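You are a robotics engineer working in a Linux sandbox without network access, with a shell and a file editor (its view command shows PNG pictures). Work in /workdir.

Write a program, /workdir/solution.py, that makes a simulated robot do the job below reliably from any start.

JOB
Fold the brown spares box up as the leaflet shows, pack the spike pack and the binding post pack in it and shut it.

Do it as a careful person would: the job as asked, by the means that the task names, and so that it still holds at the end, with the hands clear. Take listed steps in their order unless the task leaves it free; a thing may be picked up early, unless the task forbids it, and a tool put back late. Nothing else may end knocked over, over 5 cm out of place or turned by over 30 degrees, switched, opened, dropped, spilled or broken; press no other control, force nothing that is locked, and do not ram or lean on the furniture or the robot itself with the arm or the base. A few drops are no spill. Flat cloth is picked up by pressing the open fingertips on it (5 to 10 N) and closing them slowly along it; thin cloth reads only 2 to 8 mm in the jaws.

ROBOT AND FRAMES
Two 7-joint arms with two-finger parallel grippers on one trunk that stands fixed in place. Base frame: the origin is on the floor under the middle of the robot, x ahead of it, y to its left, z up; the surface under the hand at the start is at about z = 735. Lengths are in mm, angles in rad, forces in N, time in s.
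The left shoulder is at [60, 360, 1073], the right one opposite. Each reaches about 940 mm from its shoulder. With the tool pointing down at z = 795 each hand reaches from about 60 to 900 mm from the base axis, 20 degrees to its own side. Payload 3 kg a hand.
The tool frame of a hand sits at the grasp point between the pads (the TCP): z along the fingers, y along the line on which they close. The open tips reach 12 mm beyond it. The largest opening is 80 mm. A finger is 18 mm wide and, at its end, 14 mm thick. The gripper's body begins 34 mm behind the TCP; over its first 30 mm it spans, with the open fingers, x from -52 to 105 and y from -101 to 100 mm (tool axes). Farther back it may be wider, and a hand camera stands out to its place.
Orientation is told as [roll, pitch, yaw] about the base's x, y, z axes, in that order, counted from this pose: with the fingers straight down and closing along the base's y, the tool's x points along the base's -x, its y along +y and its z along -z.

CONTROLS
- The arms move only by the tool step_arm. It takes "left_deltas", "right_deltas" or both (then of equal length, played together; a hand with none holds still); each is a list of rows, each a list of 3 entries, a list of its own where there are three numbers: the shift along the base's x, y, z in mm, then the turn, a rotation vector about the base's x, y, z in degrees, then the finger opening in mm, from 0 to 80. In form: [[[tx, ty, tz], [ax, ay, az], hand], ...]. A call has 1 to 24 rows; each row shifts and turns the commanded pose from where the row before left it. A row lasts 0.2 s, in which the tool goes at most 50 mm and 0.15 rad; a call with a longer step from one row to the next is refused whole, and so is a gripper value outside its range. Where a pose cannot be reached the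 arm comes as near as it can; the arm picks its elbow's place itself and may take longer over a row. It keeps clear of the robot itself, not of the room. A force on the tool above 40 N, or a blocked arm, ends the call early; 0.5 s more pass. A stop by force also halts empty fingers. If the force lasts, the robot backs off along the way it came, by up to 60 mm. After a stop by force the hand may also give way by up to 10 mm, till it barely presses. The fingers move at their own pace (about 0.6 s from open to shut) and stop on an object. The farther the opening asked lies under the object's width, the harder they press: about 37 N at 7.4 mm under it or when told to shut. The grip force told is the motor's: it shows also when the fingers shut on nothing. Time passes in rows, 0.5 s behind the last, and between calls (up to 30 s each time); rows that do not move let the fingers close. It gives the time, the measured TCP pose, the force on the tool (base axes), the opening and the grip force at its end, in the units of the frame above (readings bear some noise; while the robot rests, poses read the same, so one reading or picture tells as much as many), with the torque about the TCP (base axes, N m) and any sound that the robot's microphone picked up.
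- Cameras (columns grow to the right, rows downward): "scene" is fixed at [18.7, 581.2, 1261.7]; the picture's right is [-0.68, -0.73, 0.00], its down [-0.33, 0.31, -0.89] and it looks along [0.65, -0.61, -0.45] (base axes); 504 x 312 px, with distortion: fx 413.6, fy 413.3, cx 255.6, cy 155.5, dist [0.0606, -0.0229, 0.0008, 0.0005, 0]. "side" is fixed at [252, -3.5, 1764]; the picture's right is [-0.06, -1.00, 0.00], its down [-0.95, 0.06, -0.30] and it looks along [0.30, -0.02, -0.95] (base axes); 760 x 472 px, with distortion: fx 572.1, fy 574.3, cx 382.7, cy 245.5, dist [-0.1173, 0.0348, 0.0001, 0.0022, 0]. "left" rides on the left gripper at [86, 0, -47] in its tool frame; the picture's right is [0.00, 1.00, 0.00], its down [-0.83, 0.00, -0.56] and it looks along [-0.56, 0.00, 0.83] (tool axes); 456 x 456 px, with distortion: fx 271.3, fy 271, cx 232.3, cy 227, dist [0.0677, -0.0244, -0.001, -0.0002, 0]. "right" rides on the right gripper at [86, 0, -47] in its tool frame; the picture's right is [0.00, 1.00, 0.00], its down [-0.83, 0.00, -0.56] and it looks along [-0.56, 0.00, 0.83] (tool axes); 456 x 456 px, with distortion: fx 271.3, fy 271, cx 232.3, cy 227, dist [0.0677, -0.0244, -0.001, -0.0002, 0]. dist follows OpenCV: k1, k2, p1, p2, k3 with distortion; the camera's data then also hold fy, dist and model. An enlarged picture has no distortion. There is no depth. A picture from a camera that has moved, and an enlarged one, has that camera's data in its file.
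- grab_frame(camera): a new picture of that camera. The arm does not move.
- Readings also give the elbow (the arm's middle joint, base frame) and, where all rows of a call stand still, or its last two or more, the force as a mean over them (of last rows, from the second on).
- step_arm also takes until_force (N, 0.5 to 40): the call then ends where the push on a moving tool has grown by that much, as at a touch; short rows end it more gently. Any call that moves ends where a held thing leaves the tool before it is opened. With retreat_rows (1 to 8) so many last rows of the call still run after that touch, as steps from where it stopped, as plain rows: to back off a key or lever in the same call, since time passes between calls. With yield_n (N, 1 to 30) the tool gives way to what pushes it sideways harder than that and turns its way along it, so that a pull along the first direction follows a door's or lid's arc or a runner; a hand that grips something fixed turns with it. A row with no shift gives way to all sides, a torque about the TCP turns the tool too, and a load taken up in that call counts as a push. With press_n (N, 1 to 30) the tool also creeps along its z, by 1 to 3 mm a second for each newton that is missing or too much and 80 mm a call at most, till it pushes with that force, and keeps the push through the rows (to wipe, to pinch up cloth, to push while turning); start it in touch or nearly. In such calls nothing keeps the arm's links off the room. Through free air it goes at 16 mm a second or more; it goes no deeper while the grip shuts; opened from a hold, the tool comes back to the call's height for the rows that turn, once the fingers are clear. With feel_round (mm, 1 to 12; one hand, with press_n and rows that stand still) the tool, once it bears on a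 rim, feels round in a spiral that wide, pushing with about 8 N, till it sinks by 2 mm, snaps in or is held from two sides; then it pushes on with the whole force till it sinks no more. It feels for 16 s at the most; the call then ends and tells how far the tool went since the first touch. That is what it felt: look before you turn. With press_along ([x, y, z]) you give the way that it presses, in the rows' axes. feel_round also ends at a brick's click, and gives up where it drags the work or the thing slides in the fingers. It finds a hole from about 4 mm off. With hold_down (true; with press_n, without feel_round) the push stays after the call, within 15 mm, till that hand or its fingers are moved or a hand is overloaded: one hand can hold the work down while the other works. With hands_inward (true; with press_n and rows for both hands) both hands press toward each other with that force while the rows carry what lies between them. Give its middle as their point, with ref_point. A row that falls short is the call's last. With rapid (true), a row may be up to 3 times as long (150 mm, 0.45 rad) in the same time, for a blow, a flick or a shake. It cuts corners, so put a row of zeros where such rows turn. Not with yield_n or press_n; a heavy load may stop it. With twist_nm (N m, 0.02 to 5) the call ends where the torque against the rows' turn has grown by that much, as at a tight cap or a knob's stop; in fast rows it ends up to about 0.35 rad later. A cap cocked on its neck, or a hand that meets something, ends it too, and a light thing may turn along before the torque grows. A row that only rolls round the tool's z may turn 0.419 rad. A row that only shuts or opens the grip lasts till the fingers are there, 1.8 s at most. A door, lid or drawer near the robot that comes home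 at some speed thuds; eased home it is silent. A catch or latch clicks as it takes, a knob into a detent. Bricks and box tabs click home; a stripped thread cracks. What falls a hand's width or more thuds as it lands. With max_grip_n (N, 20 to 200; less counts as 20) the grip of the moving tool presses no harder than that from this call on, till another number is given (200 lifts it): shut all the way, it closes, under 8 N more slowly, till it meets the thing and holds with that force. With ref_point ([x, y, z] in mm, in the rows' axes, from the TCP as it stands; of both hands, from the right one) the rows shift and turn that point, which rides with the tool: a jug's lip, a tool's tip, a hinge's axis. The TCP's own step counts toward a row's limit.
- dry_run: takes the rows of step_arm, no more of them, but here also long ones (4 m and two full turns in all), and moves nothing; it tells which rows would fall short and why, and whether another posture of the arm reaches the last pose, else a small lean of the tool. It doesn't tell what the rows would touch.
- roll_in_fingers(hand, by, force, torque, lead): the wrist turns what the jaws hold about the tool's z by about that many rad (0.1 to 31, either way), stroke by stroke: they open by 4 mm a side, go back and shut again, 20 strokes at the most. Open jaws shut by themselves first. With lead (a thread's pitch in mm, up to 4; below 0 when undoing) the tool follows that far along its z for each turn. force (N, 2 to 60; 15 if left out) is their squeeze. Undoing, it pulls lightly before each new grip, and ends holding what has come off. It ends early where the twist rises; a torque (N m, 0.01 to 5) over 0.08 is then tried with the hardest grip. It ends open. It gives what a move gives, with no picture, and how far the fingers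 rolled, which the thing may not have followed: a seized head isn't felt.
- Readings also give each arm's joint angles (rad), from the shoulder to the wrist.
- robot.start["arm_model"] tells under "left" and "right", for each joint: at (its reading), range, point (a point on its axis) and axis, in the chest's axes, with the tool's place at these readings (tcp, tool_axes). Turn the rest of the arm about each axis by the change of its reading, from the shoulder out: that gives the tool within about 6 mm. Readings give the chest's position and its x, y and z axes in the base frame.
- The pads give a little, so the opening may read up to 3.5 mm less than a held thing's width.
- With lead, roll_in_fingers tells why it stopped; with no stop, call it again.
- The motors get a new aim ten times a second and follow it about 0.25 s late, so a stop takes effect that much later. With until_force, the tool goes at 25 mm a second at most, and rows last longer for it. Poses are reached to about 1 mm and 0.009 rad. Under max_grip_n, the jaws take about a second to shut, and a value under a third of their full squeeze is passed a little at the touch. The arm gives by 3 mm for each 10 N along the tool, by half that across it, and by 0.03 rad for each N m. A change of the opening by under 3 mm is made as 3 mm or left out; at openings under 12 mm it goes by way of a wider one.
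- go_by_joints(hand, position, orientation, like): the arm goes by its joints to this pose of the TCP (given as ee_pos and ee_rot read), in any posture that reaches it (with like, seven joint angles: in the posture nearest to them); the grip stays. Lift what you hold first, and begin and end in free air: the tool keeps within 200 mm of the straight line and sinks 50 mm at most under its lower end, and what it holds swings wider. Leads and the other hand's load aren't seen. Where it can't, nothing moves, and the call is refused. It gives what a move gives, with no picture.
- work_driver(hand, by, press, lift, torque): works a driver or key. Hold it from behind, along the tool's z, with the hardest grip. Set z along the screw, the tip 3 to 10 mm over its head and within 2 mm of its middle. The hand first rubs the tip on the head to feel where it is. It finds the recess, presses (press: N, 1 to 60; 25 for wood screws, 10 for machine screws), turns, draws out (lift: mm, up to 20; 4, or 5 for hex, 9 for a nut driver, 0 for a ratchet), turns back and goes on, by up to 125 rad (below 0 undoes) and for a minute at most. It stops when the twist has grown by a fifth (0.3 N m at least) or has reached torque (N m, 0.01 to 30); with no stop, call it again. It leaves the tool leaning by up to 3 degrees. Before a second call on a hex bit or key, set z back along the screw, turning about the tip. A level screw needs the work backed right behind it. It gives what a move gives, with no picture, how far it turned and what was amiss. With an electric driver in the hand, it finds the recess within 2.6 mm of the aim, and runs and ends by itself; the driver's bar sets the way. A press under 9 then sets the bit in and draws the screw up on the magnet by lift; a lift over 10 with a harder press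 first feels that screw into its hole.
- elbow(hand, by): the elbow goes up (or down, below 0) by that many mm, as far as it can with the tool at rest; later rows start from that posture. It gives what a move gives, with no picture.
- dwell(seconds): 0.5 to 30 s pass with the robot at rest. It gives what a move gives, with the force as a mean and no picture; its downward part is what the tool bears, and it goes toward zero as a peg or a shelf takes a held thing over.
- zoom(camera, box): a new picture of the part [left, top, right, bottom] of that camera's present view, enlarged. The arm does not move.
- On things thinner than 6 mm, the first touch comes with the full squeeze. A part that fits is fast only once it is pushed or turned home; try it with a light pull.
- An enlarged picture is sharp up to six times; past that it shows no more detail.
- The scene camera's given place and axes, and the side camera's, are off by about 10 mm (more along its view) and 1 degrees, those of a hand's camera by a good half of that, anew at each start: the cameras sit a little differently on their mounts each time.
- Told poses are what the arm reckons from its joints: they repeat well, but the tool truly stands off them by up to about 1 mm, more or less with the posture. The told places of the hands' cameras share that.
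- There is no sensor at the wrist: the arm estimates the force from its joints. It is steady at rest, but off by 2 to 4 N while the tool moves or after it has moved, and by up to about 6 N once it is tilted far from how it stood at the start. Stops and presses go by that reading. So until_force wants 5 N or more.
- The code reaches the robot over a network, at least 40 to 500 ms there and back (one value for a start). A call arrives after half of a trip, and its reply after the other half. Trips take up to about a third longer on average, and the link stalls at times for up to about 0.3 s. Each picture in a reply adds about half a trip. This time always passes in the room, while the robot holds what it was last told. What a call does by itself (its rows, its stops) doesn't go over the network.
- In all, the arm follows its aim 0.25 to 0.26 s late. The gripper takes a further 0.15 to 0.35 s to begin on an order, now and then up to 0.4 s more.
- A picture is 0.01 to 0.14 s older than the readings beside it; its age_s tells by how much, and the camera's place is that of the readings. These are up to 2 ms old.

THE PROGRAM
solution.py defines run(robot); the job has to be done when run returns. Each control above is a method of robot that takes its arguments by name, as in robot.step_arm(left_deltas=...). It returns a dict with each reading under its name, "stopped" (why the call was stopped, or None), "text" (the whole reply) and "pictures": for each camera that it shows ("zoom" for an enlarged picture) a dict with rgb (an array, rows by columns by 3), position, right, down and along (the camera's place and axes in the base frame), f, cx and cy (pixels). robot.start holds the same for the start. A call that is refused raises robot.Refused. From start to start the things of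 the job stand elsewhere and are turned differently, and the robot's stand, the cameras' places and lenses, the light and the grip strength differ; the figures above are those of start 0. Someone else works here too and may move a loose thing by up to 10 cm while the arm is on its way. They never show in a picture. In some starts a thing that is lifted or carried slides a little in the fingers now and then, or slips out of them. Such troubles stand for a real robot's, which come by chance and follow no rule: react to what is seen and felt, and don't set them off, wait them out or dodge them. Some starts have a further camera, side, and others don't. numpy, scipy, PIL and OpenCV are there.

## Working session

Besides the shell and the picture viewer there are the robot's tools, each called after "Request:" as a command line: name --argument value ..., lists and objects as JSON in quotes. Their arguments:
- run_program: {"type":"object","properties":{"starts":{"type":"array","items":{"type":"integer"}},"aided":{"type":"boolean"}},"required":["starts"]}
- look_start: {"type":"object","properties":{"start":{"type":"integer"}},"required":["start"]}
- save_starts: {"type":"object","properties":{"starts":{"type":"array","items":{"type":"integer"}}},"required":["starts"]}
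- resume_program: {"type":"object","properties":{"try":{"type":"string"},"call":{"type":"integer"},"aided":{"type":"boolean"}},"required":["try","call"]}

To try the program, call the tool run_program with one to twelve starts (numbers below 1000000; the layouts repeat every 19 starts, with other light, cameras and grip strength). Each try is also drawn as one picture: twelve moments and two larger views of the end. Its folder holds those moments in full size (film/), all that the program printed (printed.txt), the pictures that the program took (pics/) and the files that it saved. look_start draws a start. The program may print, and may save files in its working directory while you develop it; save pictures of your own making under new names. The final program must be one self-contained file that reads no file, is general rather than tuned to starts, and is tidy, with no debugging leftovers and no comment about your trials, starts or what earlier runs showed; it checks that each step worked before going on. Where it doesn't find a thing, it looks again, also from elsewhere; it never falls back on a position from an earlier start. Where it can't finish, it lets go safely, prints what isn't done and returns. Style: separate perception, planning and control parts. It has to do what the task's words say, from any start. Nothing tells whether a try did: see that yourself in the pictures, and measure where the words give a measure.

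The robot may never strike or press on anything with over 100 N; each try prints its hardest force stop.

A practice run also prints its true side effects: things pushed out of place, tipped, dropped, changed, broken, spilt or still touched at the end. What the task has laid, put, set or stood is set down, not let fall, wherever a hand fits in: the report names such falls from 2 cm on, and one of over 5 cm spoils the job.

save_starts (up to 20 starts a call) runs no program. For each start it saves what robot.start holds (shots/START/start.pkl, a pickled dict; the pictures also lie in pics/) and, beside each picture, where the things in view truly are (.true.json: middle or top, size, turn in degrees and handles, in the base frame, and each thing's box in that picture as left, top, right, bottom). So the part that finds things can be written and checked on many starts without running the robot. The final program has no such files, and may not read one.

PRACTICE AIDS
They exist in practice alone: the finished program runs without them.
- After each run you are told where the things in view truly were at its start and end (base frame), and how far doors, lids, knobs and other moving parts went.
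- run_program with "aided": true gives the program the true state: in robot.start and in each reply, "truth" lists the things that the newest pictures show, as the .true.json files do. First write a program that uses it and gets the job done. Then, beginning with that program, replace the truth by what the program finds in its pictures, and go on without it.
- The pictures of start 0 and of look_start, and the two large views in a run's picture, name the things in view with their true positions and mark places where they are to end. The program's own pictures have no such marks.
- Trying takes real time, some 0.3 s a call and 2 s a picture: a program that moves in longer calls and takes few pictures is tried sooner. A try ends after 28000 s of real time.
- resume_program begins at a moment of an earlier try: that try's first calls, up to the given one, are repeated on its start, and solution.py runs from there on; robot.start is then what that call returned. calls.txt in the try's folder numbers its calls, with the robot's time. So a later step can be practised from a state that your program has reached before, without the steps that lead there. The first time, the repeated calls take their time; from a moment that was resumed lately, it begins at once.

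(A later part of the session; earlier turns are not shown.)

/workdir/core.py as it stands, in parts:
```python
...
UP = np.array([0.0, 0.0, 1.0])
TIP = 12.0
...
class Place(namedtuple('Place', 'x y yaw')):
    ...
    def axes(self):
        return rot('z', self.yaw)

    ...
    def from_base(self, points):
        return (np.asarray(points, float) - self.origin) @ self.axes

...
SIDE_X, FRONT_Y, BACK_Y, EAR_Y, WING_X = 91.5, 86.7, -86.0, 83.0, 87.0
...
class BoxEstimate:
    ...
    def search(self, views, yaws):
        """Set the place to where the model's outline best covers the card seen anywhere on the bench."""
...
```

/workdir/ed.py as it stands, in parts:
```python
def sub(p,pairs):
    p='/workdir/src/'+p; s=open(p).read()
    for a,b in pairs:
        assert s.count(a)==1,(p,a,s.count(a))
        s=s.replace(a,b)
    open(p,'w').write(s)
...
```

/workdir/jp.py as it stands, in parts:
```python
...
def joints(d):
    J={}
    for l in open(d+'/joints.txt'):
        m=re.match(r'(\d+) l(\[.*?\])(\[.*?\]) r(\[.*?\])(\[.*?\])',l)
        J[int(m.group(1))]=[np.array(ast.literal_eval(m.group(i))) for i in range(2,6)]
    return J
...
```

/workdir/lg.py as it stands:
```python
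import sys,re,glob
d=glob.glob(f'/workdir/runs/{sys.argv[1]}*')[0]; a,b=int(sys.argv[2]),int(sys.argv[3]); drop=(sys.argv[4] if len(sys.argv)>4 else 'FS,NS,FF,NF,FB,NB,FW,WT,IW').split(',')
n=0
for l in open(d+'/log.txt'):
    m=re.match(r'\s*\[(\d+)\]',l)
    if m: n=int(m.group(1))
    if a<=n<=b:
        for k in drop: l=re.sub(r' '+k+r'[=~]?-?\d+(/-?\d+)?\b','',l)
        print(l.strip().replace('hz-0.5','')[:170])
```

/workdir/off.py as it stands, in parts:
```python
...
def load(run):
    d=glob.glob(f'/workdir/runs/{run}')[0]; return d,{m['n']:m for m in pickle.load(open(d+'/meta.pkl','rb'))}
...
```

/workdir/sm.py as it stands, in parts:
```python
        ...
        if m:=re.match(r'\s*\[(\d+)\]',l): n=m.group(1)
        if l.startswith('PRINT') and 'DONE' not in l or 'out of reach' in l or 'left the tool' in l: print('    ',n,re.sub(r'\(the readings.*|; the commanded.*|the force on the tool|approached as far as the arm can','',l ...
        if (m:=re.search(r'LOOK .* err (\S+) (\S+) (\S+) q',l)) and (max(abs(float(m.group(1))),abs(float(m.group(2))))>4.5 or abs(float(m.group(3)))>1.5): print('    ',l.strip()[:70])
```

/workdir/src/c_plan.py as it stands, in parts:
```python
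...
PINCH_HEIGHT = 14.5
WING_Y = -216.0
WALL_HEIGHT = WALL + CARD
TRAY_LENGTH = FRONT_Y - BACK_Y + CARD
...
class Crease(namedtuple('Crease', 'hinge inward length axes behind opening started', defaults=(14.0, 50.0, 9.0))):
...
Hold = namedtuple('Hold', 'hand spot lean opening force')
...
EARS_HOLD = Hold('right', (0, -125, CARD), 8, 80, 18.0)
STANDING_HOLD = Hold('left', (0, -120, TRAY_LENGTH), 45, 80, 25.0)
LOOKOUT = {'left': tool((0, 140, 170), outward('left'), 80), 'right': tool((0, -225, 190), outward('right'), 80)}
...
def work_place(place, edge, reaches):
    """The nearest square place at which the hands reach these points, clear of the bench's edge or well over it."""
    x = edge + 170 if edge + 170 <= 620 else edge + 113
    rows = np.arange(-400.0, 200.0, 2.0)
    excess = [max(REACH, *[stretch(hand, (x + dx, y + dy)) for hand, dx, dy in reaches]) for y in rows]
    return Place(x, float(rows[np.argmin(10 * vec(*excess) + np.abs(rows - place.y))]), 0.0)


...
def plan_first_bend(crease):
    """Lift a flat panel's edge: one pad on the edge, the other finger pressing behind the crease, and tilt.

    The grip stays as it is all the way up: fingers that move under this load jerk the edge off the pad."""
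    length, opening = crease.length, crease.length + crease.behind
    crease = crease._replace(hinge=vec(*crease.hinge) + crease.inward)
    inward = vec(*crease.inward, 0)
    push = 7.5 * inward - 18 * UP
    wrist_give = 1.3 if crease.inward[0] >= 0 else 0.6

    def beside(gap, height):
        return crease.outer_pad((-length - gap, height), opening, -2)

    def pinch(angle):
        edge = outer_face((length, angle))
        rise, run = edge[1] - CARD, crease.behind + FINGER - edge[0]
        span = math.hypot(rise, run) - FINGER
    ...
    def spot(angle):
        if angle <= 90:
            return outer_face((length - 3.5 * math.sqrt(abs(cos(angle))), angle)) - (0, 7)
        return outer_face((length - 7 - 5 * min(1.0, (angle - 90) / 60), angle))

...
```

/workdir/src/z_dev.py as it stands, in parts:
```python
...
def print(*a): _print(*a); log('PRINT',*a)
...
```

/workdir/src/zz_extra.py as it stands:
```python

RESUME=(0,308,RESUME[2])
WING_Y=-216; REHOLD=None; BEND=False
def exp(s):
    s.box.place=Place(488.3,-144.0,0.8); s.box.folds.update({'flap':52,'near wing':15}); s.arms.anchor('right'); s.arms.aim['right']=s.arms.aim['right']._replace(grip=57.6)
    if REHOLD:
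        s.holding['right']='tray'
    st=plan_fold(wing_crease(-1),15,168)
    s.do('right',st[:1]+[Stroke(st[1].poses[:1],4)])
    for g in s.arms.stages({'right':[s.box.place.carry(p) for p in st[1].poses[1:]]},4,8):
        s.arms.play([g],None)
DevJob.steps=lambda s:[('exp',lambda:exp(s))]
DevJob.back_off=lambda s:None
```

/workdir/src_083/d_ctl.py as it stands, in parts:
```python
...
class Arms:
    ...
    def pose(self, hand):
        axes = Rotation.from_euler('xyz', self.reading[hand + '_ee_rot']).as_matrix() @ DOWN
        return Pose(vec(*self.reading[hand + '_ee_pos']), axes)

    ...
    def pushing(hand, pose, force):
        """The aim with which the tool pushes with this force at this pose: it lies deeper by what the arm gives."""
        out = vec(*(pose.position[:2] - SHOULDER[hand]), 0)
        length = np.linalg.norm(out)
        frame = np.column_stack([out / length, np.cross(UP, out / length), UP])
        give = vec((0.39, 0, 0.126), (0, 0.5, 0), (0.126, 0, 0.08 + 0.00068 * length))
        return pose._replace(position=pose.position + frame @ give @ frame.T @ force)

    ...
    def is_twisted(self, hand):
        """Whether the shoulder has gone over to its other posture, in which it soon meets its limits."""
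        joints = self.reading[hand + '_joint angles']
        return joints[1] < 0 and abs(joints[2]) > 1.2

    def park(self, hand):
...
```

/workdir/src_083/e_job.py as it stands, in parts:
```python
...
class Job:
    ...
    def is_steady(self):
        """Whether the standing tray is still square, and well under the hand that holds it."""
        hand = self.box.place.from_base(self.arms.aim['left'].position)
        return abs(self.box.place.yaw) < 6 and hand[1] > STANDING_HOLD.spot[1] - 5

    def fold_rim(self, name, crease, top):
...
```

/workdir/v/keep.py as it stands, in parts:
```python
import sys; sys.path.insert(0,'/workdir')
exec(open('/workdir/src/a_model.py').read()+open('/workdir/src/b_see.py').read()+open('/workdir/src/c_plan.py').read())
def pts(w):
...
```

```bash
cd /workdir; cat jp.py; grep -n "blocked" runs/083_start214/log.txt | head -5; python3 - <<'E'
import re
L={int(l.split()[0]):l for l in open('runs/083_start214/joints.txt')}
log={int(m.group(1)):l for l in open('runs/083_start214/log.txt') if (m:=re.match(r'\s*\[(\d+)\] \d+s',l))}
for n in sorted(L):
    if n>=284 and 'R(' in log.get(n,''):
        r=L[n].split(' r')[1].strip(); m=re.search(r'R\([^)]*\)',log[n]).group(0)
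        if float(m[:-1].split(',')[-1])>40: print(n,m,r)
E
```

```text
"""jp.py RUN : right/left q1,q2,q3 at key moments of steps 5-7"""
import sys,re,glob,ast,numpy as np
def joints(d):
    J={}
    for l in open(d+'/joints.txt'):
        m=re.match(r'(\d+) l(\[.*?\])(\[.*?\]) r(\[.*?\])(\[.*?\])',l)
        J[int(m.group(1))]=[np.array(ast.literal_eval(m.group(i))) for i in range(2,6)]
    return J
if __name__=='__main__':
  for d in sorted(glob.glob(f'/workdir/runs/{sys.argv[1]}*')):
    J=joints(d); L=open(d+'/log.txt').read()
    st={int(a):int(b) for a,b in re.findall(r'==== (\d+) .* call (\d+)',L)}
    x=re.findall(r'box (\d+) (-?\d+)',L[:L.find('==== 6')])[-1]
    out=[]
    for k in sorted(st):
        if k<2: continue
        n=max(i for i in J if i<=st[k]); out.append('%d:%.1f,%.1f,%.1f'%(k,*J[n][3][:3]))
    q=np.array([v[3] for v in J.values()]); ql=np.array([v[1] for v in J.values()])
    print(d[-3:],x,' '.join(out),'| min r q1 %.1f l q1 %.1f..%.1f'%(q[:,0].min(),ql[:,0].min(),ql[:,0].max()))
511:    !! stopped in row 2 (right hand): the arm was blocked (arm near the robot's body); the commanded pose is now the measured one
512:PRINT folding the near wing: stopped in row 2 (right hand): the arm was blocked (arm near the robot's body); the commanded pose is now the measured one
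547:    !! stopped in row 2 (right hand): the arm was blocked (arm near the robot's body); the commanded pose is now the measured one
548:PRINT folding the near wing: stopped in row 2 (right hand): the arm was blocked (arm near the robot's body); the commanded pose is now the measured one
584:    !! stopped in row 2 (right hand): the arm was blocked (arm near the robot's body); the commanded pose is now the measured one
334 R(-92,-55,89.5) [161.1, -487.1, 1355.9][-1.417, 0.41, 1.375, 2.836, -0.36, 0.288, -1.363]
335 R(-92,-55,90.3) [161.1, -488.0, 1356.0][-1.424, 0.414, 1.381, 2.836, -0.36, 0.291, -1.363]
336 R(-92,-55,91.3) [159.9, -488.1, 1356.0][-1.433, 0.414, 1.389, 2.836, -0.36, 0.295, -1.363]
338 R(-92,-54,91.4) [159.9, -488.1, 1356.0][-1.433, 0.414, 1.389, 2.836, -0.36, 0.295, -1.361]
339 R(-92,-55,150.6) [96.0, -516.0, 1357.9][-1.864, 0.524, 1.838, 2.838, -0.408, 0.518, -1.279]
340 R(-92,-259,273.5) [-30.0, -510.0, 1348.9][-2.494, 0.689, 2.236, 2.62, -0.606, 1.077, 0.183]
341 R(-92,-258,272.6) [9.9, -331.2, 1394.0][-0.384, -0.431, 0.098, 2.653, 0.047, 0.92, -0.326]
342 R(2,82,259.7) [102.1, -318.2, 1394.1][-0.08, -0.094, 0.578, 2.34, 0.068, 0.88, 0.382]
343 R(1,82,120.4) [204.0, -324.9, 1363.9][-0.04, 0.23, 0.518, 2.419, -0.222, 0.532, 0.578]
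345 R(-1,83,65.7) [246.9, -323.9, 1337.9][0.005, 0.382, 0.447, 2.4, -0.396, 0.424, 0.7]
350 R(-1,-51,168.0) [147.9, -671.0, 1121.1][-1.541, 1.346, 1.285, 2.597, -0.19, 0.492, -0.115]
351 R(-1,-97,171.8) [96.9, -684.1, 1058.1][-1.695, 1.527, 1.206, 2.491, -0.019, 0.777, -0.358]
355 R(-1,-98,170.8) [97.9, -684.0, 1063.9][-1.691, 1.506, 1.203, 2.491, 0.017, 0.777, -0.387]
356 R(-1,-178,170.7) [69.1, -685.9, 1095.0][-1.782, 1.408, 1.203, 2.388, 0.082, 1.002, -0.44]
357 R(-1,-313,130.4) [136.9, -459.0, 1374.1][-1.593, 0.241, 1.286, 2.574, -0.452, 0.55, 0.084]
359 R(-0,-323,100.2) [155.2, -486.8, 1358.0][-1.398, 0.33, 1.04, 2.548, -0.616, 0.508, 0.164]
368 R(-0,-323,70.1) [181.0, -488.0, 1348.3][-1.147, 0.36, 0.773, 2.538, -0.654, 0.419, 0.197]
375 R(-1,-319,70.8) [180.9, -485.0, 1349.0][-1.138, 0.353, 0.775, 2.545, -0.632, 0.414, 0.195]
376 R(-1,-319,109.9) [157.0, -451.0, 1371.0][-1.292, 0.22, 0.972, 2.578, -0.398, 0.469, 0.028]
377 R(-1,-323,130.9) [146.2, -428.9, 1380.0][-1.408, 0.143, 1.108, 2.58, -0.272, 0.515, -0.075]
379 R(-110,-215,99.7) [101.1, -298.8, 1390.9][-0.88, -0.204, 1.011, 2.951, 0.539, 0.346, -1.969]
380 R(-110,-214,99.4) [102.0, -338.2, 1396.0][-0.421, -0.14, 0.461, 2.972, 0.213, 0.302, -1.738]
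389 R(-109,-215,70.3) [144.9, -363.9, 1388.2][-0.6, 0.009, 0.574, 2.962, 0.003, 0.169, -1.597]
398 R(-110,-215,70.1) [145.1, -363.9, 1387.9][-0.747, 0.009, 0.719, 2.964, -0.003, 0.171, -1.597]
407 R(-109,-215,69.8) [146.0, -368.0, 1388.1][-0.866, 0.019, 0.824, 2.957, -0.068, 0.175, -1.55]
409 R(-109,-214,110.1) [87.8, -301.0, 1392.9][-0.737, -0.229, 0.852, 2.951, 0.48, 0.387, -1.922]
410 R(0,-308,150.9) [142.0, -381.9, 1388.2][-0.97, 0.01, 0.731, 2.578, 0.103, 0.571, -1.901]
412 R(-109,-214,99.4) [102.1, -311.9, 1393.0][-0.778, -0.175, 0.89, 2.958, 0.454, 0.319, -1.909]
421 R(-110,-215,70.3) [145.9, -369.1, 1387.9][-1.007, 0.019, 0.956, 2.958, -0.108, 0.168, -1.525]
430 R(-110,-214,70.2) [145.9, -381.9, 1387.0][-1.285, 0.049, 1.19, 2.948, -0.258, 0.183, -1.426]
439 R(-110,-212,70.0) [147.0, -382.9, 1387.0][-1.255, 0.051, 1.159, 2.95, -0.281, 0.175, -1.405]
447 R(-135,-203,70.5) [149.1, -388.1, 1386.1][-1.244, 0.066, 1.14, 2.929, -0.297, 0.197, -1.403]
448 R(-134,-204,110.8) [89.9, -279.1, 1388.0][-0.929, -0.269, 1.079, 2.922, 0.606, 0.422, -2.021]
449 R(-46,-313,149.9) [143.0, -392.2, 1386.9][-1.325, 0.038, 1.079, 2.566, 0.068, 0.579, -1.894]
451 R(-46,-312,149.6) [143.0, -391.1, 1386.9][-1.323, 0.035, 1.08, 2.569, 0.073, 0.574, -1.895]
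452 R(1,-343,171.2) [221.0, -614.8, 1198.0][-1.182, 0.972, 0.684, 1.691, 0.548, 1.775, -0.799]
453 R(-2,-148,170.5) [226.8, -572.1, 1256.8][-1.131, 0.787, 0.838, 2.187, 0.763, 1.389, -0.937]
454 R(-1,-104,170.3) [235.1, -565.1, 1256.9][-1.105, 0.794, 0.888, 2.246, 0.817, 1.302, -0.963]
455 R(-0,-104,170.1) [235.1, -565.1, 1256.9][-1.105, 0.794, 0.888, 2.244, 0.815, 1.304, -0.963]
456 R(-1,-104,170.5) [234.9, -566.0, 1257.0][-1.105, 0.796, 0.888, 2.246, 0.817, 1.306, -0.963]
460 R(-1,-103,171.1) [234.1, -565.1, 1257.9][-1.107, 0.792, 0.89, 2.248, 0.819, 1.304, -0.963]
461 R(-1,-99,171.2) [209.1, -564.9, 1279.0][-1.21, 0.719, 0.941, 2.402, 0.988, 1.199, -1.075]
462 R(-1,74,70.3) [246.1, -305.9, 1336.0][0.089, 0.396, 0.473, 2.424, 0.443, 0.223, 0.084]
465 R(-0,83,98.9) [202.1, -256.1, 1347.8][0.644, 0.314, -0.028, 2.321, 0.012, 0.506, 0.604]
466 R(-1,83,269.1) [125.1, -315.0, 1390.0][0.634, -0.012, -0.019, 2.232, -0.003, 0.918, 0.614]
467 R(-0,-369,270.9) [75.0, -447.0, 1386.9][0.709, -0.246, -1.161, 2.327, 0.192, 1.103, -2.094]
472 R(-1,-368,271.0) [75.0, -447.0, 1386.9][0.707, -0.248, -1.159, 2.328, 0.192, 1.103, -2.093]
473 R(-59,-327,273.1) [-8.2, -392.9, 1390.9][0.068, -0.457, -0.354, 2.649, -0.19, 0.934, -0.136]
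474 R(-60,-327,273.3) [7.9, -335.0, 1393.9][-0.354, -0.431, 0.063, 2.653, 0.038, 0.923, -0.318]
475 R(1,81,259.8) [129.0, -313.0, 1389.0][-0.058, 0.003, 0.668, 2.241, -0.01, 0.895, 0.613]
476 R(0,82,120.0) [227.0, -315.0, 1350.2][-0.01, 0.328, 0.6, 2.306, -0.332, 0.592, 0.848]
478 R(-1,82,65.5) [261.0, -306.0, 1324.0][0.073, 0.457, 0.492, 2.288, -0.459, 0.492, 0.937]
483 R(-0,-51,168.1) [146.9, -674.0, 1096.0][-1.545, 1.419, 1.267, 2.588, -0.305, 0.496, -0.038]
484 R(-0,-103,171.4) [95.0, -683.0, 1038.9][-1.702, 1.583, 1.196, 2.489, -0.075, 0.77, -0.323]
488 R(0,-103,171.2) [96.9, -682.9, 1043.0][-1.695, 1.569, 1.196, 2.489, -0.051, 0.764, -0.34]
489 R(1,-184,171.2) [73.1, -686.1, 1091.9][-1.77, 1.415, 1.201, 2.391, 0.094, 0.99, -0.45]
490 R(1,-308,149.1) [75.0, -623.0, 1266.1][-1.833, 0.906, 1.539, 2.499, -1.087, 1.0, -1.061]
492 R(-109,-216,99.1) [93.9, -475.0, 1377.1][-2.019, 0.342, 1.787, 2.918, -0.881, 0.445, -0.965]
494 R(-105,-214,73.6) [139.1, -421.8, 1384.0][-1.609, 0.148, 1.415, 2.932, -0.698, 0.209, -1.08]
495 R(-105,-214,110.1) [79.1, -478.1, 1377.0][-2.122, 0.372, 1.89, 2.929, -0.86, 0.454, -0.981]
498 R(-106,-205,270.1) [-51.0, -554.9, 1309.9][-2.351, 0.923, 2.356, 2.81, -0.667, 1.147, -1.028]
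499 R(-4,-360,269.4) [13.1, -611.0, 1277.0][-2.082, 0.916, 1.742, 2.313, -0.506, 1.204, -1.536]
500 R(-4,-361,271.4) [12.0, -611.1, 1276.9][-2.082, 0.916, 1.745, 2.309, -0.501, 1.208, -1.532]
501 R(-3,-360,270.5) [13.0, -610.8, 1277.0][-2.08, 0.915, 1.744, 2.311, -0.503, 1.204, -1.531]
506 R(-3,-360,270.4) [13.0, -611.0, 1277.1][-2.079, 0.915, 1.742, 2.309, -0.503, 1.204, -1.531]
507 R(-61,-318,272.8) [-27.8, -503.0, 1352.8][-2.512, 0.668, 2.255, 2.62, -0.585, 1.072, 0.18]
508 R(-60,-319,272.8) [8.9, -331.1, 1393.9][-0.384, -0.435, 0.094, 2.656, 0.047, 0.915, -0.328]
509 R(1,82,259.4) [119.1, -313.1, 1390.9][-0.054, -0.028, 0.653, 2.274, 0.026, 0.887, 0.572]
510 R(-0,84,120.9) [219.9, -315.9, 1355.0][-0.019, 0.3, 0.6, 2.339, -0.307, 0.578, 0.803]
512 R(1,82,64.2) [258.0, -306.9, 1328.0][0.077, 0.44, 0.478, 2.318, -0.456, 0.471, 0.918]
517 R(-1,-50,168.4) [144.1, -673.9, 1103.1][-1.553, 1.398, 1.274, 2.587, -0.271, 0.515, -0.063]
518 R(-1,-104,171.4) [94.1, -683.9, 1046.1][-1.705, 1.562, 1.197, 2.484, -0.051, 0.787, -0.335]
522 R(-2,-105,171.5) [95.0, -683.9, 1053.0][-1.7, 1.541, 1.197, 2.485, -0.016, 0.789, -0.363]
523 R(-2,-185,171.9) [67.2, -686.0, 1083.9][-1.789, 1.442, 1.204, 2.382, 0.056, 1.012, -0.417]
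524 R(0,-308,148.5) [71.2, -632.9, 1251.9][-1.838, 0.962, 1.539, 2.489, -1.121, 1.044, -1.059]
526 R(-111,-215,99.5) [89.1, -488.1, 1371.9][-2.014, 0.379, 1.752, 2.913, -0.932, 0.469, -0.953]
528 R(-106,-211,77.4) [131.9, -432.9, 1383.0][-1.728, 0.176, 1.511, 2.927, -0.75, 0.25, -1.056]
529 R(-106,-212,109.7) [77.1, -487.0, 1374.2][-2.107, 0.394, 1.857, 2.922, -0.897, 0.482, -0.969]
530 R(-105,-212,109.8) [77.1, -487.0, 1374.2][-2.107, 0.396, 1.855, 2.922, -0.895, 0.482, -0.969]
533 R(-105,-197,270.5) [-53.0, -557.8, 1306.9][-2.349, 0.935, 2.346, 2.806, -0.677, 1.166, -1.03]
534 R(1,-352,269.6) [16.0, -614.0, 1273.0][-2.063, 0.927, 1.731, 2.292, -0.518, 1.222, -1.536]
535 R(1,-353,270.9) [14.0, -614.1, 1273.0][-2.068, 0.93, 1.737, 2.292, -0.518, 1.22, -1.536]
536 R(1,-354,269.9) [12.9, -614.1, 1273.0][-2.073, 0.93, 1.735, 2.297, -0.52, 1.215, -1.531]
541 R(-0,-353,270.3) [12.9, -614.1, 1273.0][-2.073, 0.93, 1.737, 2.297, -0.52, 1.215, -1.531]
542 R(-57,-306,273.2) [-29.9, -507.0, 1351.0][-2.505, 0.682, 2.244, 2.621, -0.59, 1.068, 0.178]
543 R(-57,-306,272.9) [9.9, -332.1, 1394.2][-0.38, -0.429, 0.091, 2.651, 0.049, 0.922, -0.325]
544 R(-0,81,259.8) [109.8, -313.8, 1392.1][-0.059, -0.059, 0.639, 2.304, 0.045, 0.883, 0.543]
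545 R(0,83,120.4) [214.0, -318.8, 1358.0][-0.035, 0.279, 0.595, 2.367, -0.297, 0.565, 0.782]
547 R(-1,83,64.5) [253.9, -311.0, 1330.9][0.054, 0.422, 0.478, 2.347, -0.445, 0.457, 0.89]
552 R(-0,-50,168.8) [144.1, -674.0, 1104.2][-1.555, 1.396, 1.274, 2.592, -0.262, 0.504, -0.065]
553 R(-1,-104,171.4) [94.0, -684.1, 1047.1][-1.705, 1.559, 1.199, 2.489, -0.049, 0.782, -0.337]
557 R(-2,-104,171.6) [94.9, -683.8, 1053.0][-1.7, 1.539, 1.199, 2.491, -0.017, 0.782, -0.361]
558 R(-2,-184,172.1) [65.9, -686.0, 1086.0][-1.792, 1.438, 1.206, 2.389, 0.056, 1.004, -0.415]
559 R(1,-309,148.3) [70.0, -632.9, 1253.1][-1.843, 0.958, 1.541, 2.492, -1.121, 1.042, -1.056]
561 R(-109,-215,100.1) [88.8, -487.9, 1372.0][-2.011, 0.38, 1.756, 2.911, -0.922, 0.476, -0.948]
563 R(-106,-212,75.2) [134.9, -427.0, 1384.0][-1.693, 0.161, 1.487, 2.934, -0.728, 0.234, -1.056]
564 R(-106,-211,110.3) [76.1, -482.0, 1376.0][-2.128, 0.386, 1.89, 2.93, -0.874, 0.476, -0.963]
567 R(-106,-198,269.4) [-52.0, -559.0, 1307.1][-2.346, 0.937, 2.349, 2.812, -0.677, 1.166, -1.012]
568 R(1,-355,270.2) [12.0, -614.0, 1271.9][-2.079, 0.934, 1.738, 2.3, -0.52, 1.22, -1.525]
569 R(1,-355,271.4) [11.1, -613.9, 1272.0][-2.079, 0.935, 1.74, 2.299, -0.518, 1.222, -1.525]
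570 R(0,-355,270.7) [9.1, -613.9, 1272.0][-2.087, 0.937, 1.745, 2.309, -0.525, 1.213, -1.525]
575 R(1,-355,270.6) [10.0, -614.2, 1272.1][-2.086, 0.937, 1.744, 2.309, -0.525, 1.211, -1.524]
576 R(-54,-309,271.7) [-29.1, -505.9, 1351.0][-2.506, 0.679, 2.246, 2.625, -0.597, 1.061, 0.182]
577 R(-54,-309,272.4) [9.0, -330.8, 1393.9][-0.38, -0.431, 0.093, 2.655, 0.051, 0.92, -0.326]
578 R(1,82,261.1) [114.1, -312.9, 1392.0][-0.065, -0.049, 0.649, 2.286, 0.03, 0.894, 0.567]
579 R(-0,83,119.5) [213.8, -316.2, 1358.0][0.002, 0.279, 0.562, 2.365, -0.284, 0.555, 0.785]
581 R(-0,83,65.3) [255.1, -313.0, 1329.9][0.042, 0.428, 0.494, 2.34, -0.447, 0.461, 0.897]
586 R(0,-51,168.3) [146.0, -673.0, 1108.0][-1.548, 1.384, 1.276, 2.588, -0.241, 0.506, -0.08]
587 R(-0,-103,171.4) [95.1, -684.0, 1048.1][-1.702, 1.555, 1.199, 2.484, -0.042, 0.787, -0.34]
591 R(1,-105,171.0) [97.9, -684.0, 1058.1][-1.693, 1.524, 1.203, 2.48, -0.003, 0.789, -0.363]
592 R(1,-185,171.1) [70.2, -686.1, 1088.0][-1.778, 1.429, 1.206, 2.374, 0.063, 1.011, -0.415]
593 R(-1,-306,149.7) [70.1, -632.0, 1254.0][-1.843, 0.955, 1.546, 2.492, -1.108, 1.045, -1.065]
595 R(-108,-215,100.1) [88.9, -485.9, 1373.0][-2.018, 0.375, 1.759, 2.909, -0.922, 0.473, -0.953]
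597 R(-105,-213,73.6) [137.9, -420.9, 1383.8][-1.634, 0.141, 1.428, 2.937, -0.679, 0.204, -1.11]
598 R(-105,-213,109.9) [77.1, -476.9, 1376.9][-2.147, 0.368, 1.897, 2.932, -0.857, 0.45, -0.998]
599 R(-105,-213,109.7) [77.1, -476.9, 1376.9][-2.145, 0.368, 1.895, 2.932, -0.855, 0.45, -1.0]
602 R(-105,-194,270.3) [-56.3, -553.1, 1310.2][-2.374, 0.925, 2.361, 2.813, -0.661, 1.148, -1.045]
603 R(0,-348,270.6) [12.9, -610.2, 1277.8][-2.084, 0.911, 1.74, 2.3, -0.503, 1.213, -1.543]
604 R(0,-348,270.6) [12.9, -610.2, 1277.8][-2.084, 0.911, 1.74, 2.3, -0.503, 1.213, -1.543]
605 R(1,-349,270.4) [13.2, -610.9, 1276.0][-2.08, 0.916, 1.735, 2.299, -0.501, 1.211, -1.548]
610 R(1,-349,270.4) [13.2, -610.9, 1276.0][-2.08, 0.916, 1.735, 2.299, -0.501, 1.211, -1.548]
611 R(-55,-301,272.4) [-26.1, -499.0, 1355.0][-2.524, 0.656, 2.264, 2.62, -0.571, 1.059, 0.164]
612 R(-56,-302,272.3) [8.9, -331.1, 1394.0][-0.384, -0.435, 0.094, 2.656, 0.051, 0.918, -0.33]
613 R(0,81,261.0) [110.9, -313.9, 1392.0][-0.072, -0.058, 0.639, 2.297, 0.04, 0.894, 0.545]
614 R(-0,84,120.7) [212.0, -317.0, 1359.1][-0.007, 0.272, 0.559, 2.37, -0.272, 0.555, 0.771]
616 R(-1,82,64.1) [254.8, -314.9, 1330.9][0.035, 0.422, 0.483, 2.351, -0.449, 0.456, 0.887]
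621 R(-1,-51,168.5) [146.0, -673.1, 1109.0][-1.548, 1.381, 1.276, 2.59, -0.232, 0.501, -0.089]
622 R(-1,-104,171.3) [96.9, -684.0, 1050.1][-1.696, 1.548, 1.201, 2.482, -0.033, 0.787, -0.349]
626 R(-0,-105,171.2) [99.0, -684.1, 1055.2][-1.689, 1.532, 1.199, 2.478, -0.002, 0.794, -0.372]
627 R(-0,-185,170.7) [70.0, -686.0, 1088.0][-1.777, 1.431, 1.201, 2.374, 0.068, 1.018, -0.428]
628 R(-1,-309,150.2) [69.0, -631.0, 1255.1][-1.847, 0.949, 1.545, 2.492, -1.108, 1.035, -1.072]
632 R(2,-310,270.1) [34.2, -619.0, 1270.9][-1.977, 0.977, 1.881, 2.417, -0.885, 1.281, -1.138]
633 R(1,-369,269.4) [11.0, -653.1, 1208.1][-2.014, 1.176, 1.754, 2.271, -0.726, 1.349, -1.377]
```

```bash
cd /workdir; python3 - <<'E'
import json,glob
for s in (4,5,15,6):
    fs=glob.glob(f'shots/{s}/pics/*true.json'); seen={}
    for f in fs:
        d=json.load(open(f)); d=d if isinstance(d,list) else d.get('things',d)
        for t in d:
            if 'spares box ' not in t['name']: seen[t['name']]=t
    print(s,[(k,t.get('centre') or t.get('top'),t.get('size'),t.get('yaw')) for k,t in seen.items()])
E
grep -h "edge" runs/083_start2{13,14,24,32,33,43}/log.txt | cut -c1-30
```

```text
4 [('brown spares box', [514.0, -276.0, 736.0], [183.0, 173.0, 3.0], 151.0), ('spike pack', [533.0, 135.0, 746.0], [70.0, 44.0, 22.0], -153.0), ('binding post pack', [560.0, 37.0, 746.0], [78.0, 48.0, 22.0], 142.0)]
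5 [('brown spares box', [476.0, -204.0, 736.0], [183.0, 173.0, 3.0], -170.0), ('spike pack', [511.0, 76.0, 746.0], [70.0, 44.0, 22.0], 121.0), ('binding post pack', [389.0, 77.0, 746.0], [78.0, 48.0, 22.0], 69.0), ('cherry diffuser block', [605.0, 395.0, 775.0], [40.0, 40.0, 80.0], -86.0), ('oak diffuser block', [480.0, 395.0, 760.0], [40.0, 40.0, 50.0], -85.0)]
15 [('brown spares box', [550.0, -196.0, 736.0], [183.0, 173.0, 3.0], 175.0), ('spike pack', [649.0, 53.0, 746.0], [70.0, 44.0, 22.0], -62.0), ('binding post pack', [498.0, 145.0, 746.0], [78.0, 48.0, 22.0], -2.0), ('leaflet', [818.0, -463.0, 868.0], [420.0, 193.0, 265.0], -89.0)]
6 [('brown spares box', [590.0, -136.0, 736.0], [183.0, 173.0, 3.0], 179.0), ('spike pack', [610.0, 122.0, 746.0], [70.0, 44.0, 22.0], -73.0), ('binding post pack', [762.0, 206.0, 746.0], [78.0, 48.0, 22.0], 168.0), ('oak diffuser block', [630.0, 525.0, 780.0], [40.0, 40.0, 90.0], -90.0), ('cherry diffuser block', [755.0, 445.0, 775.0], [40.0, 40.0, 80.0], -86.0)]
  edge 322.0 mounts [array([ 4
  edge 318.0 mounts [array([ 1
  edge 318.0 mounts [array([ 2
  edge 322.0 mounts [array([-3
  edge 322.0 mounts [array([-5
  edge 322.0 mounts [array([-0
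```

Request:
look_start --start 5

```text
clock: 0.0
left_ee_pos: [556.1, 162.9, 980.6]
left_ee_rot: [0.0, 0.0, 0.0]
left_force: [0.0, 0.0, 0.0]
left_torque: [0.0, 0.0, 0.0]
left_opening: 79.9
left_grasp_force: 0.1
left_joint angles: [0.232, 0.072, 0.148, 2.231, -0.014, 0.84, 0.389]
left_elbow: [158.0, 323.9, 1382.1]
right_ee_pos: [524.4, -341.3, 1017.7]
right_ee_rot: [0.0, -0.002, -0.002]
right_force: [0.0, 0.0, 0.0]
right_torque: [0.0, 0.0, 0.0]
right_opening: 79.9
right_grasp_force: 0.0
right_joint angles: [0.035, -0.18, 0.005, 2.423, 0.002, 0.899, 0.04]
right_elbow: [84.0, -359.0, 1398.9]
chest position: [0.1, 0.0, 1073.1]
chest axes: [[1.0, -0.0002, 0.0], [0.0002, 1.0, 0.0], [0.0, 0.0, 1.0]]
pictures: runs/086_start5/pics/000_scene.png, runs/086_start5/pics/000_right.png, runs/086_start5/pics/000_left.png, runs/086_start5/pics/000_side.png
```

View /workdir/runs/086_start5/pics/000_side.png

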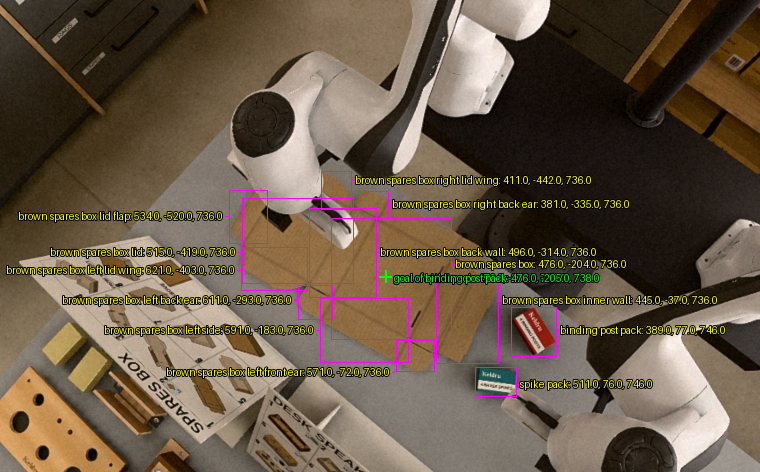

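```bash
cd /workdir; for d in runs/083_*; do echo -n "${d: -3}: "; grep -h "PRINT" $d/log.txt | grep -v "robot's body" | sed -e 's/PRINT //; s/the commanded pose.*//; s/stopped in row//; s/the force on the tool//' | cut -c1-70 | tr '\n' '|'; echo; done; cat fb2.py | head -30
```

```text
210: folding the far side:  16 (right hand):  passed its limit at 40 N (the|DONE 945.1|
213: laying out:  16 (right hand):  passed its limit at 40 N (the readings |DONE 876.4|
214: locking the front wall:  16 (left hand):  passed its limit at 40 N (th|FAILED in 6 fold the flap and the wings: folding the near wing: no suc|
224: folding the far side:  16 (right hand):  passed its limit at 40 N (the|DONE 885.4|
225: DONE 872.2|
229: laying out: the spike pack is not in the fingers|DONE 905.3|
232: folding the flap:  8 (left hand):  passed its limit at 40 N (the readi|DONE 1513.3|
233: locking the front wall: the arm does not get there|DONE 912.6|
243: folding the near side:  1 (left hand):  passed its limit at 40 N (the |DONE 872.8|
244: folding the near side:  1 (right hand):  passed its limit at 40 N (the|DONE 901.0|
import sys,re,glob,numpy as np
from scipy.spatial.transform import Rotation
DOWN=np.diag([-1.,1,-1])
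def rd(d):
    R={}
    for b in open(d+'/texts.txt').read().split('==== ')[1:]:
        n=int(b.split('\n')[0]); R[n]={k:eval(v) for k,v in re.findall(r'^(\w[\w ]*): ([-\d\[][-\d\., \]\[]*)$',b,re.M)}
    return R
rows=[]
for d in sorted(sum([glob.glob(f'/workdir/runs/{a}*') for a in sys.argv[1:]],[])):
    X=rd(d); R=[]
    for l in open(d+'/log.txt'):
        m=re.match(r'\s*\[(\d+)\] \d+s ([LR])\((\S+?),(\S+?),(\S+?)\) F(\S+?),(\S+?),(\S+?) w(\d+) g(\d+) \|(.*)\| box (\S+) (\S+) (\S+)',l)
        if m: R.append((int(m[1]),m[2],*map(float,m.groups()[2:10]),dict((k,int(v)) for k,v in re.findall(r'(\w+)[=~](-?\d+)',m[11])),*map(float,m.groups()[11:])))
    for i in range(3,len(R)-2):
        a,b,c,e=R[i-1],R[i],R[i+1],R[i+2]
        if b[4]<6 and a[4]<6 and 50<b[8]<70 and c[4]>9 and b[7]>5 and a[7]>5:
            k={(True,False):'FS',(False,False):'NS',(True,True):'FWG',(False,True):'NWG'}[(b[2]>0,b[3]<-100)] if abs(b[2])>50 else ('FL' if b[3]<0 else 'IW')
            out=dict(FS=(1,0),FWG=(1,0),NS=(-1,0),NWG=(-1,0),FL=(0,-1),IW=(0,1))[k]; o=Rotation.from_euler('z',b[-1],degrees=True).apply([*out,0])
            h={'L':'left','R':'right'}[b[1]]; t=np.cross(o,[0,0,1])
            def st(n):
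                x=X[n]; z=(Rotation.from_euler('xyz',x[h+'_ee_rot']).as_matrix()@DOWN)[:,2]
                return np.degrees(np.arcsin(z@o)),np.dot(x[h+'_force'],o),x[h+'_force'][2],np.dot(x[h+'_torque'],t),x[h+'_opening'],x[h+'_grasp_force']
            z0=st(R[i-3][0]); s1=st(a[0]); s=st(b[0]); H,N,M=s[1]-z0[1],s[2]-z0[2],s[3]-z0[3]
            w=s[4]/2+3; No=N/2+(M*1000-H*10)/(2*w)
            rows.append((d.split('/')[-1][:3]+'_'+d.split('start')[-1],k,b[0],b[4],s[0],H,N,No,s1[4]-s[4],s[5],int(c[9]>1),e[10].get(k,0),abs(b[2] if abs(b[2])>50 else b[3])+s[4]/2,a[10].get(k,0)))
if __name__=='__main__':
    for k in('FS','NS','IW','FL','NWG','FWG'):
        for ok in(1,0):
            A=np.array([r[3:] for r in rows if r[1]==k and r[10]==ok],float)
```

```bash
cd /workdir; for d in runs/083_*; do echo -n "${d: -3}: "; awk '/==== 5/{f=1} /==== 6/{f=0} f' $d/log.txt | grep " L(" | tail -1 | sed -e 's/|.*| box/box/' | cut -c1-90; done; python3 lg.py 083_start224 262 290 | cut -c1-120
```

```text
210:     [268] 560s L(-3,-113,182.8) F1,-4,24 w80 g0 box 634 -27 -0.2 z87 hz-0.5
213:     [240] 538s L(-1,-114,182.6) F-1,-3,26 w80 g0 box 492 -148 0.1 z87 hz-0.5
214:     [354] 725s L(-1,-111,182.5) F-0,-1,27 w80 g0 box 489 -155 -0.2 z87 hz-0.5
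224:     [254] 524s L(-2,-114,182.1) F2,-5,23 w80 g0 box 490 -152 -0.2 z87 hz-0.5
225:     [223] 509s L(-1,-115,182.9) F2,-2,28 w80 g0 box 542 -112 -0.2 z87 hz-0.5
229:     [250] 570s L(-2,-111,182.6) F0,-2,26 w80 g0 box 637 -25 -0.2 z87 hz-0.5
232:     [312] 713s L(-2,-114,182.2) F0,-3,26 w80 g0 box 494 -148 -0.2 z87 hz-0.5
233:     [282] 566s L(2,-113,182.6) F2,-3,25 w80 g0 box 489 -149 0.5 z87 hz-0.5
243:     [271] 547s L(0,-111,183.7) F-0,-4,24 w80 g0 box 489 -151 0.8 z87 hz-0.5
244:     [272] 548s L(-0,-113,182.2) F-2,-1,24 w80 g0 box 540 -112 0.2 z87 hz-0.5
[262] 537s R(-1,-314,2.0) F1,-3,3 w58 g0 | BW=88 | box 489 -152 0.0 z87 
[263] 538s R(-1,-314,1.6) F0,-13,19 w58 g1 | BW=88 | box 489 -152 0.0 z87 
[264] 544s R(-1,-314,1.6) F0,-13,20 w57 g15 | BW=88 | box 488 -152 0.1 z87 
[265] 548s R(-1,-311,15.5) F2,-10,14 w54 g6 | BW=88 FL=33 | box 488 -151 0.2 z87 
[266] 549s R(-1,-322,20.9) F-1,2,0 w51 g0 | BW=88 FL=12 | box 488 -151 0.2 z87 
[267] 551s R(-1,-322,21.1) F-1,3,0 w71 g0 | BW=88 FL=12 | box 488 -151 0.2 z87 
[268] 553s R(-1,-322,70.1) F-0,0,0 w57 g0 | BW=88 FL=12 | box 488 -151 0.2 z87 
[269] LOOK r at 486 -151 0.2 err -1.6 0.4 0.0 q 0.89 BW90/88 FL12/12 TILT90
[270] 554s R(-2,-325,18.2) F-1,0,1 w50 g0 | BW=88 FL=12 | box 488 -151 0.2 z87 
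[271] 559s R(-2,-288,38.1) F0,-5,2 w51 g2 | BW=91 FL=73 | box 487 -146 0.5 z87 
[272] 561s R(-2,-277,36.4) F-2,-3,2 w50 g2 | BW=91 FL=90 | box 487 -146 0.5 z87 
[273] 563s R(-2,-277,36.4) F-2,-3,2 w50 g1 | BW=91 FL=90 | box 487 -146 0.6 z87 
[274] 571s L(-0,-119,181.1) F0,-1,22 w80 g0 R(-2,-276,36.2) F-1,-3,2 w50 g1 | BW=91 FL=91 | box 487 -145 0.5 z87 
[275] 574s R(-3,-322,70.8) F-2,1,0 w50 g0 | BW=91 FL=53 | box 487 -145 0.5 z87 
[276] 575s R(-3,-323,109.7) F-0,-0,0 w50 g0 | BW=91 FL=53 | box 487 -145 0.5 z87 
[277] 577s R(-2,-326,130.5) F-0,0,0 w57 g0 | BW=91 FL=53 | box 487 -146 0.6 z87 
[278] LOOK r at 486 -144 0.3 err -0.7 1.8 -0.3 q 0.97 0.97 BW90/91 FL51/53 TILT90
[279] 580s R(-110,-215,100.3) F-1,-2,2 w57 g0 | BW=91 FL=53 | box 488 -146 0.4 z87 
[280] 582s L(-0,-119,181.1) F1,-2,22 w80 g0 R(-110,-215,100.3) F-1,-1,1 w57 g0 | BW=91 FL=53 | box 488 -146 0.4 z87 
!! right hand out of reach, approached as far as the arm can: row 1
[281] LOOK r at 489 -145 0.1 err 0.9 0.7 -0.3 q 0.92 BW90/91 FL50/53 TILT90
[282] 583s R(-106,-215,8.6) F-1,0,3 w57 g0 | BW=91 FL=53 | box 488 -146 0.4 z87 
[283] 585s R(-101,-215,2.3) F-4,-0,3 w57 g0 | BW=91 FL=52 | box 488 -146 0.4 z87 
[284] 586s R(-101,-215,2.1) F-7,-0,12 w57 g0 | BW=91 FL=52 | box 488 -146 0.4 z87 
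[285] 587s R(-103,-215,1.9) F-10,-2,13 w54 g7 | BW=91 FL=52 | box 488 -146 0.5 z87 
[286] 591s R(-99,-215,15.4) F-7,1,8 w49 g0 | BW=91 FL=52 | box 488 -146 0.5 z87 
[287] 593s R(-110,-214,21.8) F1,1,1 w51 g0 | BW=91 FL=52 | box 488 -146 0.5 z87 
[288] 594s R(-110,-214,22.0) F1,0,1 w71 g0 | BW=91 FL=52 | box 488 -146 0.5 z87 
[289] 596s R(-109,-215,70.2) F-1,-0,0 w58 g0 | BW=91 FL=52 | box 488 -146 0.5 z87 
[290] LOOK r at 488 -144 0.4 err 0.6 1.2 -0.1 q 0.96 BW90/91 FL51/52 NWG3/0 TILT91
```

```bash
cd /workdir; n=$(grep -B3 "PRINT folding the flap" runs/083_start232/log.txt | grep -o '^ *\[[0-9]*\]' | tail -1 | tr -d ' []'); python3 lg.py 083_start232 $((n-12)) $((n)) | cut -c1-150
```

```text
[311] 711s L(-2,-114,182.3) F0,-2,25 w80 g0 | BW=88 | box 494 -148 -0.2 z87 
[312] 713s L(-2,-114,182.2) F0,-3,26 w80 g0 | BW=88 | box 494 -148 -0.2 z87 
[313] 715s R(-1,-101,173.0) F-2,1,1 w33 g0 | BW=88 | box 494 -148 -0.2 z87 
[314] 718s R(-1,-181,172.3) F-4,0,-2 w33 g0 | BW=88 | box 494 -148 -0.2 z87 
[315] 721s R(-1,-315,130.4) F0,-0,1 w57 g0 | BW=88 | box 493 -148 0.0 z87 
[316] LOOK r at 491 -148 0.1 err -1.9 0.5 0.1 q 0.95 0.95 BW90/88 FL1/0 TILT90
[316] end of step at 491 -148 0.1 err -1.9 0.5 0.1 q  BW90/88 FL1/0 TILT90
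==== 6 fold the flap and the wings call 316
[317] 723s R(-1,-322,100.8) F-1,-1,0 w57 g0 | BW=88 | box 493 -148 0.0 z87 
[318] LOOK r at 491 -147 0.1 err -2.2 0.1 0.1 q 0.93 BW90/88 FL1/0 TILT90
[319] 726s R(-2,-319,8.1) F-0,1,-1 w57 g0 | BW=88 | box 493 -148 0.0 z87 
[320] 728s R(-1,-314,2.0) F-1,-3,1 w58 g1 | BW=88 | box 493 -148 0.0 z87 
[321] 729s R(-1,-314,1.7) F1,-11,14 w58 g1 | BW=88 | box 493 -148 0.0 z87 
[322] 736s R(-1,-316,1.7) F0,-12,15 w55 g13 | BW=88 | box 493 -147 0.0 z87 
[323] 738s R(-1,-317,9.1) F2,-0,4 w51 g0 | BW=90 FL=2 | box 492 -142 0.3 z87 
!! stopped in row 8 (left hand): the force on the tool passed its limit at 40 N (the readings are from after the stop); the commanded pose is now the 
PRINT folding the flap: stopped in row 8 (left hand): the force on the tool passed its limit at 40 N (the readings are from after the stop); the comma
```

```bash
cd /workdir; rm src/zz_extra.py; python3 - <<'E'
from ed import *
sub('c_plan.py',[
("WING_Y = -216.0","WING_Y = -208.0"),
("STANDING_HOLD = Hold('left', (0, -120, TRAY_LENGTH), 45, 80, 25.0)","STANDING_HOLD = Hold('left', (0, -129, TRAY_LENGTH), 45, 80, 26.0)"),
("    x = edge + 170 if edge + 170 <= 620 else edge + 113\n","    x = edge + (float(np.clip(510 - edge, 170, 188)) if edge <= 450 else 113)\n"),
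("    push = 7.5 * inward - 18 * UP\n","    push = 7.5 * inward - (20 if crease.inward[0] else 18) * UP\n"),
])
sub('d_ctl.py',[
("0.08 + 0.00068 * length))","0.08 + 0.00068 * max(length, 460)))"),
("        return joints[1] < 0 and abs(joints[2]) > 1.2\n","        return abs(joints[2]) > (1.2 if joints[1] < 0 else 1.6)\n"),
])
sub('e_job.py',[
("""        hand = self.box.place.from_base(self.arms.aim['left'].position)
        return abs(self.box.place.yaw) < 6 and hand[1] > STANDING_HOLD.spot[1] - 5
""","""        hand = self.arms.pose('left')
        tips = self.box.place.from_base(hand.position + TIP * hand.axes[:, 2])
        return abs(self.box.place.yaw) < 6 and tips[1] > BACK_Y - WALL_HEIGHT + 1
"""),
])
E
python3 - <<'E'
import sys; sys.argv=['x','083']
from jp import joints
import glob,re,numpy as np
# where would the new twisted rule fire (right hand, at hover heights)?
for d in sorted(glob.glob('/workdir/runs/083*')):
    J=joints(d); L=open(d+'/log.txt').read()
    st=sorted((int(b),int(a)) for a,b in re.findall(r'==== (\d+) .* call (\d+)',L))
    c={}
    for n,v in J.items():
        for h,q in (('l',v[1]),('r',v[3])):
            if q[1]>=0 and abs(q[2])>1.6:
                k=h+str(max([0]+[s for b,s in st if b<n])); c[k]=c.get(k,0)+1
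    print(d[-3:],c)
E
```

```text
210 {}
213 {'r4': 1, 'r5': 2, 'r9': 5}
214 {'r2': 5, 'r3': 4, 'r4': 1, 'r5': 2, 'r6': 56, 'l6': 4}
224 {'l5': 1, 'r9': 5}
225 {'r6': 1}
229 {}
232 {'r2': 5, 'r3': 2, 'r5': 2, 'l6': 1, 'r6': 3}
233 {'l5': 1, 'r9': 5}
243 {'l5': 1, 'r6': 2}
244 {'r6': 1}
```

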